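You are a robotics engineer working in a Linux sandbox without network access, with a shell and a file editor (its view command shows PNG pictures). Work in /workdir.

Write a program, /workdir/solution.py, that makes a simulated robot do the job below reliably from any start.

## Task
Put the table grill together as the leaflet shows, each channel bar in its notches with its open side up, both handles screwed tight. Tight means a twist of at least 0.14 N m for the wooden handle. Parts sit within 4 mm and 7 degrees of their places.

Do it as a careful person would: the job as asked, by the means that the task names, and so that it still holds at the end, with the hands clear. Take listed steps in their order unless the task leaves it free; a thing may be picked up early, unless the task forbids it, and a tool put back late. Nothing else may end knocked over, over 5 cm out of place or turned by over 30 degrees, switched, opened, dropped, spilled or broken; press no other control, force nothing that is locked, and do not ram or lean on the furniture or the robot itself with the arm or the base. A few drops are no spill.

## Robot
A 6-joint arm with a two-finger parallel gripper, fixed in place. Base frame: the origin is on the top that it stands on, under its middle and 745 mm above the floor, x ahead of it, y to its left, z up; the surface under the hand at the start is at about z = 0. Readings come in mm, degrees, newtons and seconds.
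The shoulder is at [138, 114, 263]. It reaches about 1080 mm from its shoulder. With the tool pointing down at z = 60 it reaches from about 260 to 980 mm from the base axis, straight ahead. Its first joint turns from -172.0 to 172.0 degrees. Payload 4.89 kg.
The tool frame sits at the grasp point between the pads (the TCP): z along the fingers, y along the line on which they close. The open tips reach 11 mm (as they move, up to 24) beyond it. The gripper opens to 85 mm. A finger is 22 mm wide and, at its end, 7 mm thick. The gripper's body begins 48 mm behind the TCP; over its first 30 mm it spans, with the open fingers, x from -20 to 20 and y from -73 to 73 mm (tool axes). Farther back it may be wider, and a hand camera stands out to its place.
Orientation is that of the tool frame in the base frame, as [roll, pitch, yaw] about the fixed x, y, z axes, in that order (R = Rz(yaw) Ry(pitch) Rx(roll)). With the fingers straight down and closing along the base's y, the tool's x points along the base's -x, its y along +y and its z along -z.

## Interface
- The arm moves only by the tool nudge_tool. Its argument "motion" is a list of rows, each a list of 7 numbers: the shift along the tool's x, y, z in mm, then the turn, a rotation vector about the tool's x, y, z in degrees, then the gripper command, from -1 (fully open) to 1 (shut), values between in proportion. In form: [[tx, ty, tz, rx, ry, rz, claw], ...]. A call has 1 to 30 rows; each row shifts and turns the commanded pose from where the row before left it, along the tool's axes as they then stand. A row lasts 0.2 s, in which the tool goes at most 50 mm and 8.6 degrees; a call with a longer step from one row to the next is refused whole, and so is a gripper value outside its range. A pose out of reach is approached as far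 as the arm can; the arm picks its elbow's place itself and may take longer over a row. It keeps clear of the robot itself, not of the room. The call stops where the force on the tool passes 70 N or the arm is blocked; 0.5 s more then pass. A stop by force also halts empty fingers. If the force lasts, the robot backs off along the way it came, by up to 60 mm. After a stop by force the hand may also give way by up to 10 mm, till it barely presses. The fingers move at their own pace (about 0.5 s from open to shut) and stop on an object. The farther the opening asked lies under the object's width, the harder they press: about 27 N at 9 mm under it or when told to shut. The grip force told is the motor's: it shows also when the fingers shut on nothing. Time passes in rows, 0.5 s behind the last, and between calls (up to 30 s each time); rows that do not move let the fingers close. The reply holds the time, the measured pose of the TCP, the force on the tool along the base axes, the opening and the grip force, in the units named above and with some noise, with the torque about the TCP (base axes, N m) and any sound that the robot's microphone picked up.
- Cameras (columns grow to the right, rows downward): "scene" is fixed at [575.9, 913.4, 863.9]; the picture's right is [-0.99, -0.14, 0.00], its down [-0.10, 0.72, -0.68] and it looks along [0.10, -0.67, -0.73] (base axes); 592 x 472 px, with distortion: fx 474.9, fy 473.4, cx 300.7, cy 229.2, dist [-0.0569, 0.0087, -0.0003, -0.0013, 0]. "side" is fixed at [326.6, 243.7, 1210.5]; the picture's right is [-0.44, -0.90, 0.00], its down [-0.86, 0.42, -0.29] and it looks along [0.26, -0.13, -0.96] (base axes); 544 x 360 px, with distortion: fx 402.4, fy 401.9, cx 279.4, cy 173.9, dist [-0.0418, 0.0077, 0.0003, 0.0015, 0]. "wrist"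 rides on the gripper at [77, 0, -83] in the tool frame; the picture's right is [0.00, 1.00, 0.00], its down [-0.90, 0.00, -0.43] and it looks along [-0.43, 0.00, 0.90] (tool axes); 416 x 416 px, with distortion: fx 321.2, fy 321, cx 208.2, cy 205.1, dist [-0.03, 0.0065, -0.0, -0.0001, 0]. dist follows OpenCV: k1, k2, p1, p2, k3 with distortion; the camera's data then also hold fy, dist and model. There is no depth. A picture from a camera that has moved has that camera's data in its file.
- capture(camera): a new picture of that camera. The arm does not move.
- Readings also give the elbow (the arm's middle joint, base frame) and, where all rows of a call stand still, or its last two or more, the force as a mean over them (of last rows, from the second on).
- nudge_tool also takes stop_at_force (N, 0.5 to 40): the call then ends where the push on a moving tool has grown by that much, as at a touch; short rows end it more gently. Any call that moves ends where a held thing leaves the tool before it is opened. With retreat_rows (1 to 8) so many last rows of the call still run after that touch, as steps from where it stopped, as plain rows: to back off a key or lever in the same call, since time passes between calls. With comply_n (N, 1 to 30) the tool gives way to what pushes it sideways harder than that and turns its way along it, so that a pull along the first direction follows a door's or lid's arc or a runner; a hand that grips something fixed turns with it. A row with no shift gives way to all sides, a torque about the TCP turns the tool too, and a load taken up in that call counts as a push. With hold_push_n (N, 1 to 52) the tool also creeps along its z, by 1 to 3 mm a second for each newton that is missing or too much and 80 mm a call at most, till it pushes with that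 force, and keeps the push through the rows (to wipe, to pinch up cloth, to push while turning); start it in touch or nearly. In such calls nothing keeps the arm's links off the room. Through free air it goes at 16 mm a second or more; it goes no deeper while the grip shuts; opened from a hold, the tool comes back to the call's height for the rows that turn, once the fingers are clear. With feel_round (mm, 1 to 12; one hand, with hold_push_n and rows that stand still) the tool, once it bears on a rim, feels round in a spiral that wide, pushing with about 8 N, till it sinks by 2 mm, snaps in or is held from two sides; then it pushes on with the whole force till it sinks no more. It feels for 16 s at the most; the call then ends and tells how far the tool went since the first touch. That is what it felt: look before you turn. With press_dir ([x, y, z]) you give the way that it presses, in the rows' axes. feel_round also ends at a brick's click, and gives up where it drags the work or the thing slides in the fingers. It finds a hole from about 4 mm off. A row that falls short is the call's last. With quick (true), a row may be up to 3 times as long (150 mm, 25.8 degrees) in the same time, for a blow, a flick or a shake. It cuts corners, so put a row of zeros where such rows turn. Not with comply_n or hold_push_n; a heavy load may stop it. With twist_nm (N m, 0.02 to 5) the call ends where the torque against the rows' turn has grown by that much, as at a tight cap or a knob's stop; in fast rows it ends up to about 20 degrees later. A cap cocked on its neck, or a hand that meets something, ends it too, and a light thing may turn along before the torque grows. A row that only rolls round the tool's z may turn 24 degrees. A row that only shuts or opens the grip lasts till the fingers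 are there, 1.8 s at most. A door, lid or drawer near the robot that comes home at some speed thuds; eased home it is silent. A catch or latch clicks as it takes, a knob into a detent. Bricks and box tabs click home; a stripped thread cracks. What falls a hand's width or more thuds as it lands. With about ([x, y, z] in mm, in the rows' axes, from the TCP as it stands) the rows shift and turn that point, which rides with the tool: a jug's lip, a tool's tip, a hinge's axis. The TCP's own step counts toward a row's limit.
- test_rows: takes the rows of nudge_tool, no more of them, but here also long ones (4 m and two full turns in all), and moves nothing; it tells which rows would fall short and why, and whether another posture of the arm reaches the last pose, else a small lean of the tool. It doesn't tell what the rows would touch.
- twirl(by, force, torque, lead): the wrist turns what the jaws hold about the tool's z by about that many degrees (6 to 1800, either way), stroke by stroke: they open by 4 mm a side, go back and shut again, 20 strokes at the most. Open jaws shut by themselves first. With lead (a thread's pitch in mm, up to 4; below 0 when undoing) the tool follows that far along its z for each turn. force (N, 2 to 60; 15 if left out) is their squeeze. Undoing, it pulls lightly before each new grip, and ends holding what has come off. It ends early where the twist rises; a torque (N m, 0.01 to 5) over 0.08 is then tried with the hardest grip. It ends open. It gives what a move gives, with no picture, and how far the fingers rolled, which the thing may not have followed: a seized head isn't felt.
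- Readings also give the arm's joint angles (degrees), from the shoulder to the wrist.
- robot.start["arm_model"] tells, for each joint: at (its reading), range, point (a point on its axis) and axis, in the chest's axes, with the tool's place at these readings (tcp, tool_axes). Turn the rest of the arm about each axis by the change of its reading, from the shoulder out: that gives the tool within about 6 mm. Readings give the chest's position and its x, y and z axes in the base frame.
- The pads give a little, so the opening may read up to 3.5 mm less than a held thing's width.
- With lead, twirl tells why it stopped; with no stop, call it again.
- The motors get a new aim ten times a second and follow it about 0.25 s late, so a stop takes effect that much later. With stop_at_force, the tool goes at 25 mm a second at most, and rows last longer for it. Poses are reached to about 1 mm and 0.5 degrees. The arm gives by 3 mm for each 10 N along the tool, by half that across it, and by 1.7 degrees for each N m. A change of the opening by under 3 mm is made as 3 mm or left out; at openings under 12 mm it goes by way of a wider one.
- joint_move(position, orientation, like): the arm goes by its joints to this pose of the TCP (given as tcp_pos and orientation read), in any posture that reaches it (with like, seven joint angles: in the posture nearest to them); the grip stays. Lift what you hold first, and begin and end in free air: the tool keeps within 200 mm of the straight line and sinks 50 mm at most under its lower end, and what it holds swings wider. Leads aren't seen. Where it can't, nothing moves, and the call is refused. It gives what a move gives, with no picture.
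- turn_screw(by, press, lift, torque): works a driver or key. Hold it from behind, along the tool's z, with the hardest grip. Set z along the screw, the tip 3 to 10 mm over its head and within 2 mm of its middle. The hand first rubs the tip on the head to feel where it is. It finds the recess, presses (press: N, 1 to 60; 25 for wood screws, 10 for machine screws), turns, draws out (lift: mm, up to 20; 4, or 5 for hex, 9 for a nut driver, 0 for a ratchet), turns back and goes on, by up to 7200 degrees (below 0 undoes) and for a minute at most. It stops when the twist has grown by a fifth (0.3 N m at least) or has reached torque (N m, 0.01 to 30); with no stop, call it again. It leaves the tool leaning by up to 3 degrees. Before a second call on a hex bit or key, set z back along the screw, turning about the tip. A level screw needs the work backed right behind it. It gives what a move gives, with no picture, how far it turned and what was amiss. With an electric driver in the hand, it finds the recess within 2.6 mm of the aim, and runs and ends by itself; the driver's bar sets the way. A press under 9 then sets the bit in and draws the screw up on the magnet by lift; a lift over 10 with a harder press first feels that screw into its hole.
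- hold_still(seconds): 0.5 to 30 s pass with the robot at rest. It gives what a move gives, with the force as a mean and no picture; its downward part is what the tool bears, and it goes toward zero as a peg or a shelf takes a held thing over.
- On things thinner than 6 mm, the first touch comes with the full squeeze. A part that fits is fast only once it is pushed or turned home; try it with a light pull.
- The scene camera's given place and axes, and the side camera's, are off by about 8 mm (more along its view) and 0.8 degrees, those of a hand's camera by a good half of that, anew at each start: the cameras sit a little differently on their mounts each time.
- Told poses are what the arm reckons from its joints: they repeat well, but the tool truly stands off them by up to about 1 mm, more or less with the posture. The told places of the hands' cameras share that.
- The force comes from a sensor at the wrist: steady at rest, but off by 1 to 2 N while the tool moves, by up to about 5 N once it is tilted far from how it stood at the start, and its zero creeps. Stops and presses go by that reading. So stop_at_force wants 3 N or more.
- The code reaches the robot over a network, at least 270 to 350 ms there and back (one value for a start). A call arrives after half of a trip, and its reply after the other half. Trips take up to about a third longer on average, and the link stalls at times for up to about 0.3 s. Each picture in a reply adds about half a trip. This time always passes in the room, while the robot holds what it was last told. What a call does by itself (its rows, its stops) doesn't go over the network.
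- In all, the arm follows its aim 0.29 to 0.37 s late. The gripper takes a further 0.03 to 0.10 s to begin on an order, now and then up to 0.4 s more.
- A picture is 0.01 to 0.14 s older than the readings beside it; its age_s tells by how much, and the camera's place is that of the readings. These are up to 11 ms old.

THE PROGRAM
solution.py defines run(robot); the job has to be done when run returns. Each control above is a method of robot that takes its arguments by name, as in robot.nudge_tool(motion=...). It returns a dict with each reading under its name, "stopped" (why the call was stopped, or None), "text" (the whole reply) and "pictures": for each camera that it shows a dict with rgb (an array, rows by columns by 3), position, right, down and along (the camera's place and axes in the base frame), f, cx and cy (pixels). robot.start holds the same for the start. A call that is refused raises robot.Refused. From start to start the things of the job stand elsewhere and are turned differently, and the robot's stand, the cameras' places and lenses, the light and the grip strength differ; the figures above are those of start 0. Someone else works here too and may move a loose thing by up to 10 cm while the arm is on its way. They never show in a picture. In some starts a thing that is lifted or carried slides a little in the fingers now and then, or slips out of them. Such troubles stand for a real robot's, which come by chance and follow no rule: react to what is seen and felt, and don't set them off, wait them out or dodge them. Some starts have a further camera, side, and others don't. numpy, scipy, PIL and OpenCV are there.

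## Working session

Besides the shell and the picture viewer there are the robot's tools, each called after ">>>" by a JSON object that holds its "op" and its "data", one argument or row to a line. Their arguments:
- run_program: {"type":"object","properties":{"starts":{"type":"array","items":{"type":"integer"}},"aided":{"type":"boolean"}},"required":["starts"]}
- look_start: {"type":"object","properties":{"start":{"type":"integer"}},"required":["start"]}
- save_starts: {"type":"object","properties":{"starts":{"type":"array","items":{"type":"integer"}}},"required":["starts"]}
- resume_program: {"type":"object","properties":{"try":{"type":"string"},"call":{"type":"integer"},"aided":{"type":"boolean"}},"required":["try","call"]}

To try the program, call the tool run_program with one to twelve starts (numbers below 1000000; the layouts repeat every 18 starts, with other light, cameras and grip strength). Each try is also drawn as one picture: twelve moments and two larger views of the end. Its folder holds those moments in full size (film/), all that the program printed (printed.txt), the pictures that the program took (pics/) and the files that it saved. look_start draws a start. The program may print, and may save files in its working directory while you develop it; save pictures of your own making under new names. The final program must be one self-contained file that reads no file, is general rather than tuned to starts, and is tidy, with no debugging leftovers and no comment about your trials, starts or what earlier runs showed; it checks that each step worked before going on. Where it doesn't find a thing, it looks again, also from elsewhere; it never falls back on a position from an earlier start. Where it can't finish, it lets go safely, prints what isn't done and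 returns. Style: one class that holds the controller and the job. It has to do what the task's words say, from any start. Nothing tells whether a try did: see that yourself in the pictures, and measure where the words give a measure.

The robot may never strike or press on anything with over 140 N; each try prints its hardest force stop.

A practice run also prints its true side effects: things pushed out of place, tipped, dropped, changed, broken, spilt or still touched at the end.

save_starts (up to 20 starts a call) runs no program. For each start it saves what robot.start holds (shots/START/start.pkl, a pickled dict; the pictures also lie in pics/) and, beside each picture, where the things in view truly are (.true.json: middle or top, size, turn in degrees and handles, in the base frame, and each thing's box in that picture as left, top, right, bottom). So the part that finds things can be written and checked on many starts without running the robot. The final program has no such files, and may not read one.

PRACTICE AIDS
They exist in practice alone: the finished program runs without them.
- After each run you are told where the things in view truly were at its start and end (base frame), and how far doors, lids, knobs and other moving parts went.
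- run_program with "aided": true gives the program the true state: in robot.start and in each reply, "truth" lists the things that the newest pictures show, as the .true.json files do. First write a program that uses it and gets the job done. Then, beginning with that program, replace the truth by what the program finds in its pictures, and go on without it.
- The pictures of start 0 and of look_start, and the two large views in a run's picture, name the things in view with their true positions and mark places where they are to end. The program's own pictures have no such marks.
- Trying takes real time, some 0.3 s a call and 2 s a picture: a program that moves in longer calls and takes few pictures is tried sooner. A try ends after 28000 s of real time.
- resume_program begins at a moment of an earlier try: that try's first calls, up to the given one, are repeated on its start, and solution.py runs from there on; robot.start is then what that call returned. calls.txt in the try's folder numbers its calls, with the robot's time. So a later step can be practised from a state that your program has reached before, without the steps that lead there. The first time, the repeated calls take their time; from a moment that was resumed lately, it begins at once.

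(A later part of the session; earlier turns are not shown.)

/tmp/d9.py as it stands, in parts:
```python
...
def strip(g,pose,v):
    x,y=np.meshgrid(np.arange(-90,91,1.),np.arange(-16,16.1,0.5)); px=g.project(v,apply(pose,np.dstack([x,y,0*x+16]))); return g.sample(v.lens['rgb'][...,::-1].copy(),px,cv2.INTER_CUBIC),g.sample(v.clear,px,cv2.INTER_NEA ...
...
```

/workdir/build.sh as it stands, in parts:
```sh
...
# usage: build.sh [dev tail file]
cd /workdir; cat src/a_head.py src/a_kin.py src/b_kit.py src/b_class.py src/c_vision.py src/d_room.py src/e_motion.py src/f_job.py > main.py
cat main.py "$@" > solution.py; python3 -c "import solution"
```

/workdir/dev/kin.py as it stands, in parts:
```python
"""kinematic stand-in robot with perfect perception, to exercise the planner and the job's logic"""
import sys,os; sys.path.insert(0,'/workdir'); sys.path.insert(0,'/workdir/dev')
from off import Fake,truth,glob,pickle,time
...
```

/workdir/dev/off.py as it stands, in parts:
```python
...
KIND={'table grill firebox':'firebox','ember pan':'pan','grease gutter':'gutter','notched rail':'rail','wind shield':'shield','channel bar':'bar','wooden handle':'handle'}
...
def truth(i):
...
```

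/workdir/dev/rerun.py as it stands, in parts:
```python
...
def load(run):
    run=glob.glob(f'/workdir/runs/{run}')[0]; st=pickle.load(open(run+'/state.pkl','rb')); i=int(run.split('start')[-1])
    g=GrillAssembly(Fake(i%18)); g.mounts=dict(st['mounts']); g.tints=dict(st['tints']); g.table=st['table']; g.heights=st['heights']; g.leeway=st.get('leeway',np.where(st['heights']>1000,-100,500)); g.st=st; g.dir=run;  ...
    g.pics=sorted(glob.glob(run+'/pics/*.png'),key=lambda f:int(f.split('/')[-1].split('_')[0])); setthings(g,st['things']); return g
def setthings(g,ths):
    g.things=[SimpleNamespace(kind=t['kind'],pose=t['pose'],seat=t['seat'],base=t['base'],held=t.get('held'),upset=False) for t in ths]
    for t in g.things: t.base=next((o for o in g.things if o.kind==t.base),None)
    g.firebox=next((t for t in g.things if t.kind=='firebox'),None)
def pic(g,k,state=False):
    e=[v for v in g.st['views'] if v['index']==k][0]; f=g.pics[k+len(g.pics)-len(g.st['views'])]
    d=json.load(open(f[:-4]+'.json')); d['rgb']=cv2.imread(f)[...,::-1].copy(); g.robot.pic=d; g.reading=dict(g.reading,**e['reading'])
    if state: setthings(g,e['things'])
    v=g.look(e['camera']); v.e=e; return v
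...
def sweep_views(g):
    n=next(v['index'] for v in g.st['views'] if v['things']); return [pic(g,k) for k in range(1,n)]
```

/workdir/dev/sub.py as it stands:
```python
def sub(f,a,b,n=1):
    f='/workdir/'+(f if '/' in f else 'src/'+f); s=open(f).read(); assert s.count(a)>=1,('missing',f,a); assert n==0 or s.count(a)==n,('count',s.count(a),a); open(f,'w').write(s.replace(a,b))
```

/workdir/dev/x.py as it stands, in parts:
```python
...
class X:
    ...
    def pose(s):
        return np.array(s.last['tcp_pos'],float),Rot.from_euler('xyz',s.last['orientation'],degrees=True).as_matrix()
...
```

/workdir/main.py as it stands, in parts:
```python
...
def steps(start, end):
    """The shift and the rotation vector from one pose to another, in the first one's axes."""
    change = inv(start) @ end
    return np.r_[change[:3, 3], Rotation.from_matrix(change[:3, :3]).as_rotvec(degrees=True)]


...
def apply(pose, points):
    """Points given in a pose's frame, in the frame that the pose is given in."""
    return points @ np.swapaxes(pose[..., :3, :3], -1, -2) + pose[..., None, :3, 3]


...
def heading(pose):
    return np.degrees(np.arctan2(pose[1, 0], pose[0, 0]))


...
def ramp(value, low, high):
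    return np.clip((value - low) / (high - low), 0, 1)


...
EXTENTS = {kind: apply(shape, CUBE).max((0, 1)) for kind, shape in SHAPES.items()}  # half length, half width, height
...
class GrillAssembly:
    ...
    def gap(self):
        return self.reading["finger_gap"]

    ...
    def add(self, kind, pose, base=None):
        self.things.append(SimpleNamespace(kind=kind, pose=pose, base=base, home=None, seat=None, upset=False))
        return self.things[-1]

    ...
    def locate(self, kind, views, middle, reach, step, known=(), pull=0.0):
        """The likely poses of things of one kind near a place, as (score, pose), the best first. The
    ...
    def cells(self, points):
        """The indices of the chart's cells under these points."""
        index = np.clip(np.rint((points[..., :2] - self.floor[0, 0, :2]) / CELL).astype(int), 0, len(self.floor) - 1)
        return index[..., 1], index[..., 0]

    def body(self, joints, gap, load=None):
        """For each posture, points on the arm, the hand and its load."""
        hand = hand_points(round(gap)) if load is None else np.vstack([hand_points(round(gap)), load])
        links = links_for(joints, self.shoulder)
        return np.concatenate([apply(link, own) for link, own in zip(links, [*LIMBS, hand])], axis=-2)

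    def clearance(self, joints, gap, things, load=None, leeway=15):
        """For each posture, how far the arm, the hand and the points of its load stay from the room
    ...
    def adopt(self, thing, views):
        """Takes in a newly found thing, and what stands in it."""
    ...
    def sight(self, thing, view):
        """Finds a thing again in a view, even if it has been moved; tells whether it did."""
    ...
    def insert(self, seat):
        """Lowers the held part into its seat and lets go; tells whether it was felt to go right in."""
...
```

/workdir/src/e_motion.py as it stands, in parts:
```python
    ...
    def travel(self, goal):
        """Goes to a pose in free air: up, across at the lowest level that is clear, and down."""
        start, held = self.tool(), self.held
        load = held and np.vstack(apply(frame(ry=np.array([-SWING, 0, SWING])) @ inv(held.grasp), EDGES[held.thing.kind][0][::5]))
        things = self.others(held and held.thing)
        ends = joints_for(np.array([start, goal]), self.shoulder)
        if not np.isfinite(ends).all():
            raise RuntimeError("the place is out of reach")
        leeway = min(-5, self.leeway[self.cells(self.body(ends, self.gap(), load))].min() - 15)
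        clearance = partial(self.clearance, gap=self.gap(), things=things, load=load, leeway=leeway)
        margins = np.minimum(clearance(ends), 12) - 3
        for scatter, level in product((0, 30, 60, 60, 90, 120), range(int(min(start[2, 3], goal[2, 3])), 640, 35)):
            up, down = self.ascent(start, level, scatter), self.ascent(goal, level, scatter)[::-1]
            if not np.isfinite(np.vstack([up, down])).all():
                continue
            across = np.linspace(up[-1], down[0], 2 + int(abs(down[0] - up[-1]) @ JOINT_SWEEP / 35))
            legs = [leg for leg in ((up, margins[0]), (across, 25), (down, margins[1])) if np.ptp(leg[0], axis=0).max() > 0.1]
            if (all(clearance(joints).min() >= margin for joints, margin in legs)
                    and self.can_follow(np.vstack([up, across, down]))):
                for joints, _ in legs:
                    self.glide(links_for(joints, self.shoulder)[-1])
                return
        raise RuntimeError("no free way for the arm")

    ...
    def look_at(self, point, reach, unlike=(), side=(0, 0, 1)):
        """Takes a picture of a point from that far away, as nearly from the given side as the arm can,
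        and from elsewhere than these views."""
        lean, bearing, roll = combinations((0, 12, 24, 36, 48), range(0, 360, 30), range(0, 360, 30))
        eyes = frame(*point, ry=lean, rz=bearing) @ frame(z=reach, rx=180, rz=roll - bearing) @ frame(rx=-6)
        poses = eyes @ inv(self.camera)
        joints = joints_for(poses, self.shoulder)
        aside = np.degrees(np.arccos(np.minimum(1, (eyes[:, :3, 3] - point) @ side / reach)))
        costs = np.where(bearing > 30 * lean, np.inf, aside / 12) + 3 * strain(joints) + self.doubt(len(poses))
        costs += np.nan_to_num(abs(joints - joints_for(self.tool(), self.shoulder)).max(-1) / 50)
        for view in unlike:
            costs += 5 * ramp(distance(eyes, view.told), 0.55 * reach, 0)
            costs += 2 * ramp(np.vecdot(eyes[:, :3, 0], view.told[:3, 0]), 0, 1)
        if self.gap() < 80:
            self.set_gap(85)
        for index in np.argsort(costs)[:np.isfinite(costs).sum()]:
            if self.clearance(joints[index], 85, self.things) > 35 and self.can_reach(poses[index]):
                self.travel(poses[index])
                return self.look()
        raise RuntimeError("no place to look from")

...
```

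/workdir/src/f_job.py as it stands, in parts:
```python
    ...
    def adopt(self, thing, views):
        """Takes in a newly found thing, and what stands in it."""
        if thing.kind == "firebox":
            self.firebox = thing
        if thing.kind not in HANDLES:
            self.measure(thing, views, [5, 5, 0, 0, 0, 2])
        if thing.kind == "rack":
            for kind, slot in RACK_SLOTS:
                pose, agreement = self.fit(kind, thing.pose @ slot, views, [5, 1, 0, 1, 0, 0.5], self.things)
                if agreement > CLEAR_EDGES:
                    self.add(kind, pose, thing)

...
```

```bash
cd /workdir && cat > /tmp/e2.py <<'E'
import sys; sys.path.insert(0,'/workdir/dev')
from sub import sub
sub('e_motion.py',"leeway = min(-5, self.leeway[self.cells(self.body(ends, self.gap(), load))].min() - 15)","leeway = min(30, self.leeway[self.cells(self.body(ends, self.gap(), load))].min() - 12)")
sub('e_motion.py',"""            legs = [leg""","""            bow = self.random.normal(0, scatter / 8) * np.sin(np.linspace(0, np.pi, len(across)))
            across[:, 1:3] += np.outer(bow, (1, -1)) * ramp(len(across), 3, 10)
            legs = [leg""")
sub('e_motion.py',"self.clearance(joints[index], 85, self.things) > 35","self.clearance(joints[index], 85, self.things, leeway=45) > 35")
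E
python3 /tmp/e2.py; ./build.sh dev/log.py; time OMP_NUM_THREADS=1 python3 dev/kin.py 0-35
```

```text
0 sim 1201 calls 661 cpu 7 downs 4  0 []
1 sim 1158 calls 638 cpu 10 downs 3  0 []
2 sim 1158 calls 643 cpu 25 downs 3  0 []
3 sim 1129 calls 620 cpu 7 downs 2  0 []
4 sim 1152 calls 644 cpu 7 downs 3  0 []
5 sim 1107 calls 613 cpu 9 downs 2  0 []
6 sim 1139 calls 634 cpu 17 downs 3  0 []
7 sim 1126 calls 626 cpu 10 downs 3  0 []
8 sim 1140 calls 624 cpu 15 downs 2  0 []
9 sim 1141 calls 620 cpu 8 downs 2  0 []
10 sim 1228 calls 672 cpu 8 downs 4  0 []
11 sim 1157 calls 639 cpu 8 downs 3  1 [(21, 'limb3', 'mid', 41)]
12 sim 1165 calls 634 cpu 7 downs 3  0 []
13 sim 1113 calls 618 cpu 8 downs 2  0 []
14 sim 1171 calls 643 cpu 8 downs 3  0 []
15 sim 1186 calls 661 cpu 17 downs 3  0 []
16 sim 1137 calls 622 cpu 17 downs 2  0 []
17 sim 1146 calls 637 cpu 15 downs 3  6 [(18, 'hand', 'beg', 82), (18, 'hand', 'beg', 87), (18, 'hand', 'beg', 91)]
18 sim 1217 calls 667 cpu 8 downs 4  0 []
19 sim 1177 calls 643 cpu 10 downs 3  0 []
20 sim 1159 calls 640 cpu 28 downs 3  0 []
21 sim 1142 calls 621 cpu 8 downs 2  0 []
22 sim 1149 calls 641 cpu 8 downs 3  0 []
23 sim 1096 calls 613 cpu 10 downs 2  6 [(20, 'limb3', 'beg', 1043), (20, 'limb3', 'beg', 1048), (20, 'limb3', 'beg', 1052)]
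24 sim 1140 calls 634 cpu 18 downs 3  0 []
25 sim 182 calls 147 cpu 14 downs 0 right handle: there is no way to grip the handle | not done: right handle, left handle, ember pan, grease gutte 0 []
26 sim 1147 calls 623 cpu 16 downs 2  0 []
27 sim 1117 calls 619 cpu 8 downs 2  0 []
28 sim 1226 calls 672 cpu 9 downs 4  0 []
29 sim 1156 calls 636 cpu 9 downs 3  1 [(21, 'limb3', 'mid', 41)]
30 sim 1145 calls 631 cpu 8 downs 3  0 []
31 sim 1118 calls 617 cpu 8 downs 2  0 []
32 sim 1171 calls 643 cpu 8 downs 3  0 []
33 sim 1196 calls 658 cpu 26 downs 3  0 []
34 sim 1169 calls 639 cpu 19 downs 3  0 []
35 sim 1158 calls 638 cpu 16 downs 3  6 [(18, 'hand', 'beg', 82), (18, 'hand', 'beg', 87), (18, 'hand', 'beg', 91)]
real	3m43.653s
user	6m54.331s
sys	0m1.860s
```

```bash
cd /workdir && grep -h dropped runs/020_*/printed.txt | head -0; cat > /tmp/a.py <<'E'
import sys,re; sys.path.insert(0,'/workdir/dev')
from rerun import *
def errs(g,v,t):
    T=v.e['truth']; T=T['things'] if isinstance(T,dict) else T
    c=[u for u in T if KIND.get(u['name'])==t.kind]
    mid=apply(t.pose,np.array([[0,0,EXTENTS[t.kind][2]/2]]))[0]
    u=min(c,key=lambda u:norm(mid-u['centre'])); return (t.pose[:3,:3].T@(mid-u['centre'])).round(1),round((heading(t.pose)-u['yaw']+90)%180-90,1),u['tilt']
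for d in sorted(glob.glob('/workdir/runs/020_*')):
    g=load(d.split('/')[-1])
    for l in open(d+'/printed.txt'):
        m=re.match(r'dropped (\w+) (\d+) (\d+) p (\d+) (.*)',l)
        if not m: continue
        k=int(m[4]); print(d[-7:],l.strip()[8:150])
        # state before the pick
        e=[v for v in g.st['views'] if v['index']==k-4][0]
        vs=[pic(g,i) for i in (k-2,k-1,k)]
        setthings(g,e['things']); rack=[t for t in g.things if t.kind=='rack'][0]
        g.things=[t for t in g.things if t is not rack and t.base is not rack]
        f=g.locate('rack',vs,rack.pose[:3,3],60,4,g.things)
        n=len(g.things); g.adopt(g.add('rack',f[0][1]),vs); rack=g.things[n]
        s=f'    rack {f[0][0]:.2f}'
        for t in g.things[n+1:]:
            ok=g.sight(t,vs[0]); s+=f' | {t.kind} {ok} {errs(g,vs[0],t)}'
        print(s.replace('array','').replace('np.float64',''))
E
python3 /tmp/a.py
```

```text
start11 shield 120 8 p 29 [('wind s', [6.0, 42.0, 49.0], 0, 0)]
    rack 1.08 | shield True (([-0.3, -0.2,  0. ]), (-0.2), 0)
start13 rail 170 0 p 25 [('notche', [1.0, -44.0, 26.0], -1, 0), ('wind s', [1.0, 40.0, 49.0], -1, 0)]
    rack 1.04 | rail True (([ 0.5, -0.6, -0.5]), (0.1), 0) | shield True (([-0.7,  0.2,  0. ]), (0.2), 0)
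start13 shield 126 8 p 30 [('notche', [-2.0, -40.0, 26.0], -2, 0), ('wind s', [10.0, 43.0, 49.0], -2, 0)]
    rack 1.05 | rail True (([ 1.3, -0.9, -0.5]), (0.2), 0) | shield True (([-0.9,  0.2,  0. ]), (0.3), 0)
start16 rail 52 8 p 25 [('notche', [4.0, -42.0, 26.0], 0, 0), ('wind s', [-1.0, 42.0, 49.0], 0, 0)]
    rack 1.02 | rail True (([ 1.5, -0.7, -0.5]), (0.8), 0) | shield True (([ 1.2, -1.2,  0. ]), (1.3), 0)
start16 shield 111 8 p 30 [('notche', [1.0, -41.0, 26.0], -1, 0), ('wind s', [9.0, 43.0, 49.0], 0, 0)]
    rack 1.02 | rail True (([ 2. , -1.2, -0.5]), (1.1), 0) | shield True (([-0.1, -0.6,  0. ]), (0.3), 0)
start18 rail 61 0 p 22 [('notche', [-1.0, -41.0, 26.0], 0, 0), ('notche', [4.0, -0.0, 26.0], 0, 0), ('wind s', [-1.0, 43.0, 49.0], -1, 0)]
    rack 0.94 | rail True (([ 1.2, -0.5, -0.5]), (-0.2), 0) | rail True (([ 1.4, -0.3, -0.5]), (-0.2), 0) | shield True (([ 1.1, -0.8, -0. ]), (0.5), 0)
start18 shield 157 0 p 27 [('notche', [-2.0, -40.0, 26.0], -1, 0), ('notche', [3.0, 1.0, 26.0], -1, 0), ('wind s', [-1.0, 43.0, 49.0], -1, 0)]
    rack 0.94 | rail True (([ 1.5, -0.7, -0.5]), (-0.2), 0) | rail True (([ 1.1, -0.4, -0.5]), (0.1), 0) | shield True (([ 0.1, -0.6, -0. ]), (0.0), 0)
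_start2 rail 112 0 p 25 [('notche', [0.0, -42.0, 26.0], 0, 0), ('wind s', [0.0, 42.0, 49.0], 0, 0)]
    rack 1.01 | rail True (([ 0.6, -1.1, -0.6]), (-0.0), 0) | shield True (([ 0.7, -0.7,  0. ]), (0.1), 0)
_start2 shield 189 0 p 30 [('notche', [1.0, -43.0, 26.0], 0, 0), ('wind s', [-21.0, 41.0, 49.0], 0, 0)]
    rack 0.98 | rail True (([-0. , -0.7, -0.6]), (0.5), 0) | shield True (([ 9.3, -0.7, -0. ]), (0.7), 0)
_start3 rail 101 0 p 22 [('notche', [1.0, -42.0, 26.0], 1, 0), ('notche', [1.0, -0.0, 26.0], 1, 0), ('wind s', [1.0, 42.0, 49.0], 1, 0)]
    rack 0.89 | rail True (([-0.1,  1. , -0.6]), (-0.3), 0) | rail True (([-0. ,  0.6, -0.5]), (-0.2), 0) | shield True (([-1.1,  0.4, -0. ]), (-0.3), 0)
_start3 shield 106 0 p 27 [('notche', [1.0, -42.0, 26.0], -1, 0), ('notche', [1.0, -0.0, 26.0], -1, 0), ('wind s', [4.0, 42.0, 49.0], -1, 0)]
    rack 0.89 | rail True (([-0.2,  1.2, -0.5]), (0.4), 0) | rail True (([ 0.3,  0.3, -0.5]), (0.4), 0) | shield True (([-1.3,  0.8,  0. ]), (0.5), 0)
_start4 shield 70 0 p 30 [('wind s', [-1.0, 36.0, 49.0], -1, 3)]
    rack 1.10 | shield True (([ 0.3, -0.1, -0.1]), (0.0), 3)
_start5 shield 194 0 p 27 [('notche', [1.0, -0.0, 26.0], 0, 0), ('wind s', [2.0, 86.0, 25.0], 1, 92)]
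    rack 1.01 | rail True (([ 0.2,  0.3, -0.5]), (-0.2), 0)
_start6 rail 94 8 p 25 [('notche', [7.0, -42.0, 26.0], 0, 0), ('wind s', [-0.0, 42.0, 49.0], 0, 0)]
    rack 1.08 | rail True (([ 0.9,  0.2, -0.5]), (-0.0), 0) | shield True (([ 0.5, -0.2, -0. ]), (-0.1), 0)
_start6 shield 165 0 p 30 [('notche', [7.0, -42.0, 26.0], 0, 0), ('wind s', [-1.0, 42.0, 49.0], 0, 0)]
    rack 1.07 | rail True (([ 0.9, -0.2, -0.5]), (0.3), 0) | shield True (([-0.8, -0.5, -0. ]), (0.2), 0)
_start9 rail 89 8 p 25 [('notche', [8.0, -42.0, 26.0], 0, 0), ('wind s', [1.0, 43.0, 49.0], -1, 0)]
    rack 1.03 | rail True (([ 0.1, -0.6, -0.5]), (-0.1), 0) | shield True (([ 0.2, -0.9,  0. ]), (0.6), 0)
_start9 shield 150 0 p 30 [('notche', [7.0, -44.0, 26.0], 2, 0), ('wind s', [-2.0, 38.0, 49.0], 2, 3)]
    rack 0.98 | rail True (([ 1.2,  0.4, -0.5]), (0.0), 0) | shield True (([-0. , -0.1, -0.1]), (-0.2), 3)
```

```bash
cd /workdir && cat > /tmp/e3.py <<'E'
import sys; sys.path.insert(0,'/workdir/dev')
from sub import sub
sub('f_job.py',"views, [5, 1, 0, 1, 0, 0.5], self.things)","views, [12, 1, 0, 1, 0, 0.5], self.things)")
E
python3 /tmp/e3.py; ./build.sh dev/log.py; python3 /tmp/a.py | grep -A1 -E "189|126 8|111 8" | cut -c1-170
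cat > /tmp/b.py <<'E'
import sys,re; sys.path.insert(0,'/workdir/dev')
from rerun import *
for d in sorted(glob.glob('/workdir/runs/019_*')+glob.glob('/workdir/runs/020_*')):
    g=load(d.split('/')[-1]); i=int(d.split('start')[-1]); TT=truth(i)
    vs=sweep_views(g); setthings(g,[v for v in g.st['views'] if v['things']][0]['things']); rack=[t for t in g.things if t.kind=='rack'][0]
    g.things=[t for t in g.things if t is not rack and t.base is not rack]; n=len(g.things); g.adopt(g.add('rack',rack.pose),vs)
    print(d[-8:],[min([steps(t.pose,u.pose)[:2].round(1) for u in TT if u.kind==t.kind],key=norm).tolist() for t in g.things[n+1:]])
E
python3 /tmp/b.py
```

```text
start13 shield 126 8 p 30 [('notche', [-2.0, -40.0, 26.0], -2, 0), ('wind s', [10.0, 43.0, 49.0], -2, 0)]
    rack 1.05 | rail True (([ 1.3, -0.9, -0.5]), (0.2), 0) | shield True (([-0.9,  0.3,  0. ]), (0.3), 0)
--
start16 shield 111 8 p 30 [('notche', [1.0, -41.0, 26.0], -1, 0), ('wind s', [9.0, 43.0, 49.0], 0, 0)]
    rack 1.02 | rail True (([ 1. , -1. , -0.5]), (1.2), 0) | shield True (([-0.1, -0.6,  0. ]), (0.3), 0)
--
_start2 shield 189 0 p 30 [('notche', [1.0, -43.0, 26.0], 0, 0), ('wind s', [-21.0, 41.0, 49.0], 0, 0)]
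    rack 0.98 | rail True (([-0. , -0.7, -0.6]), (0.5), 0) | shield True (([ 0.7, -0.7, -0. ]), (0.7), 0)
9_start0 [[1.5, -1.6], [2.5, 0.2], [3.2, -0.0]]
9_start1 [[-0.7, -2.4], [-0.4, -1.0], [-1.9, -2.0]]
_start14 [[-2.5, -1.4], [-0.8, 0.7], [-2.5, 0.7]]
_start15 [[-1.6, -0.8], [-1.1, -0.2], [1.6, -0.6]]
_start16 [[1.8, 1.1], [2.1, 1.2], [3.6, 0.2]]
_start17 [[-0.8, -2.2], [-1.1, -0.7], [-1.6, -0.8]]
9_start2 [[-0.1, -1.5], [0.4, -0.9], [0.7, -0.9]]
9_start3 [[1.0, -0.2], [1.7, -0.3], [1.1, -1.6]]
9_start5 [[-0.5, -1.4], [0.0, -0.9], [0.5, -1.3]]
9_start6 [[-0.0, -0.6], [0.2, -0.5], [1.4, -0.5]]
9_start7 [[0.6, -0.8], [0.5, 0.6], [-0.2, 0.2]]
9_start9 [[1.1, -0.6], [0.4, 0.2], [0.0, -1.1]]
_start11 [[-0.2, 0.4], [-0.4, 0.0], [1.2, 0.1]]
_start13 [[1.1, -1.1], [1.8, -0.5], [1.1, -2.1]]
_start16 [[2.0, 0.8], [2.4, 1.5], [3.8, 0.5]]
_start18 [[-0.5, 0.0], [0.3, 0.5], [0.0, -0.3]]
0_start2 [[-0.2, -1.9], [0.8, -1.5], [0.8, -1.4]]
0_start3 [[0.4, -0.8], [0.9, -0.4], [1.7, -1.6]]
0_start4 [[-1.0, -0.8], [-0.8, -0.3], [0.8, -0.7]]
0_start5 [[0.7, -1.5], [-0.4, -1.3], [0.4, -1.2]]
0_start6 [[-0.3, -0.7], [0.0, -0.5], [1.0, -0.4]]
0_start9 [[1.7, -0.2], [1.0, 0.6], [1.2, -0.7]]
```

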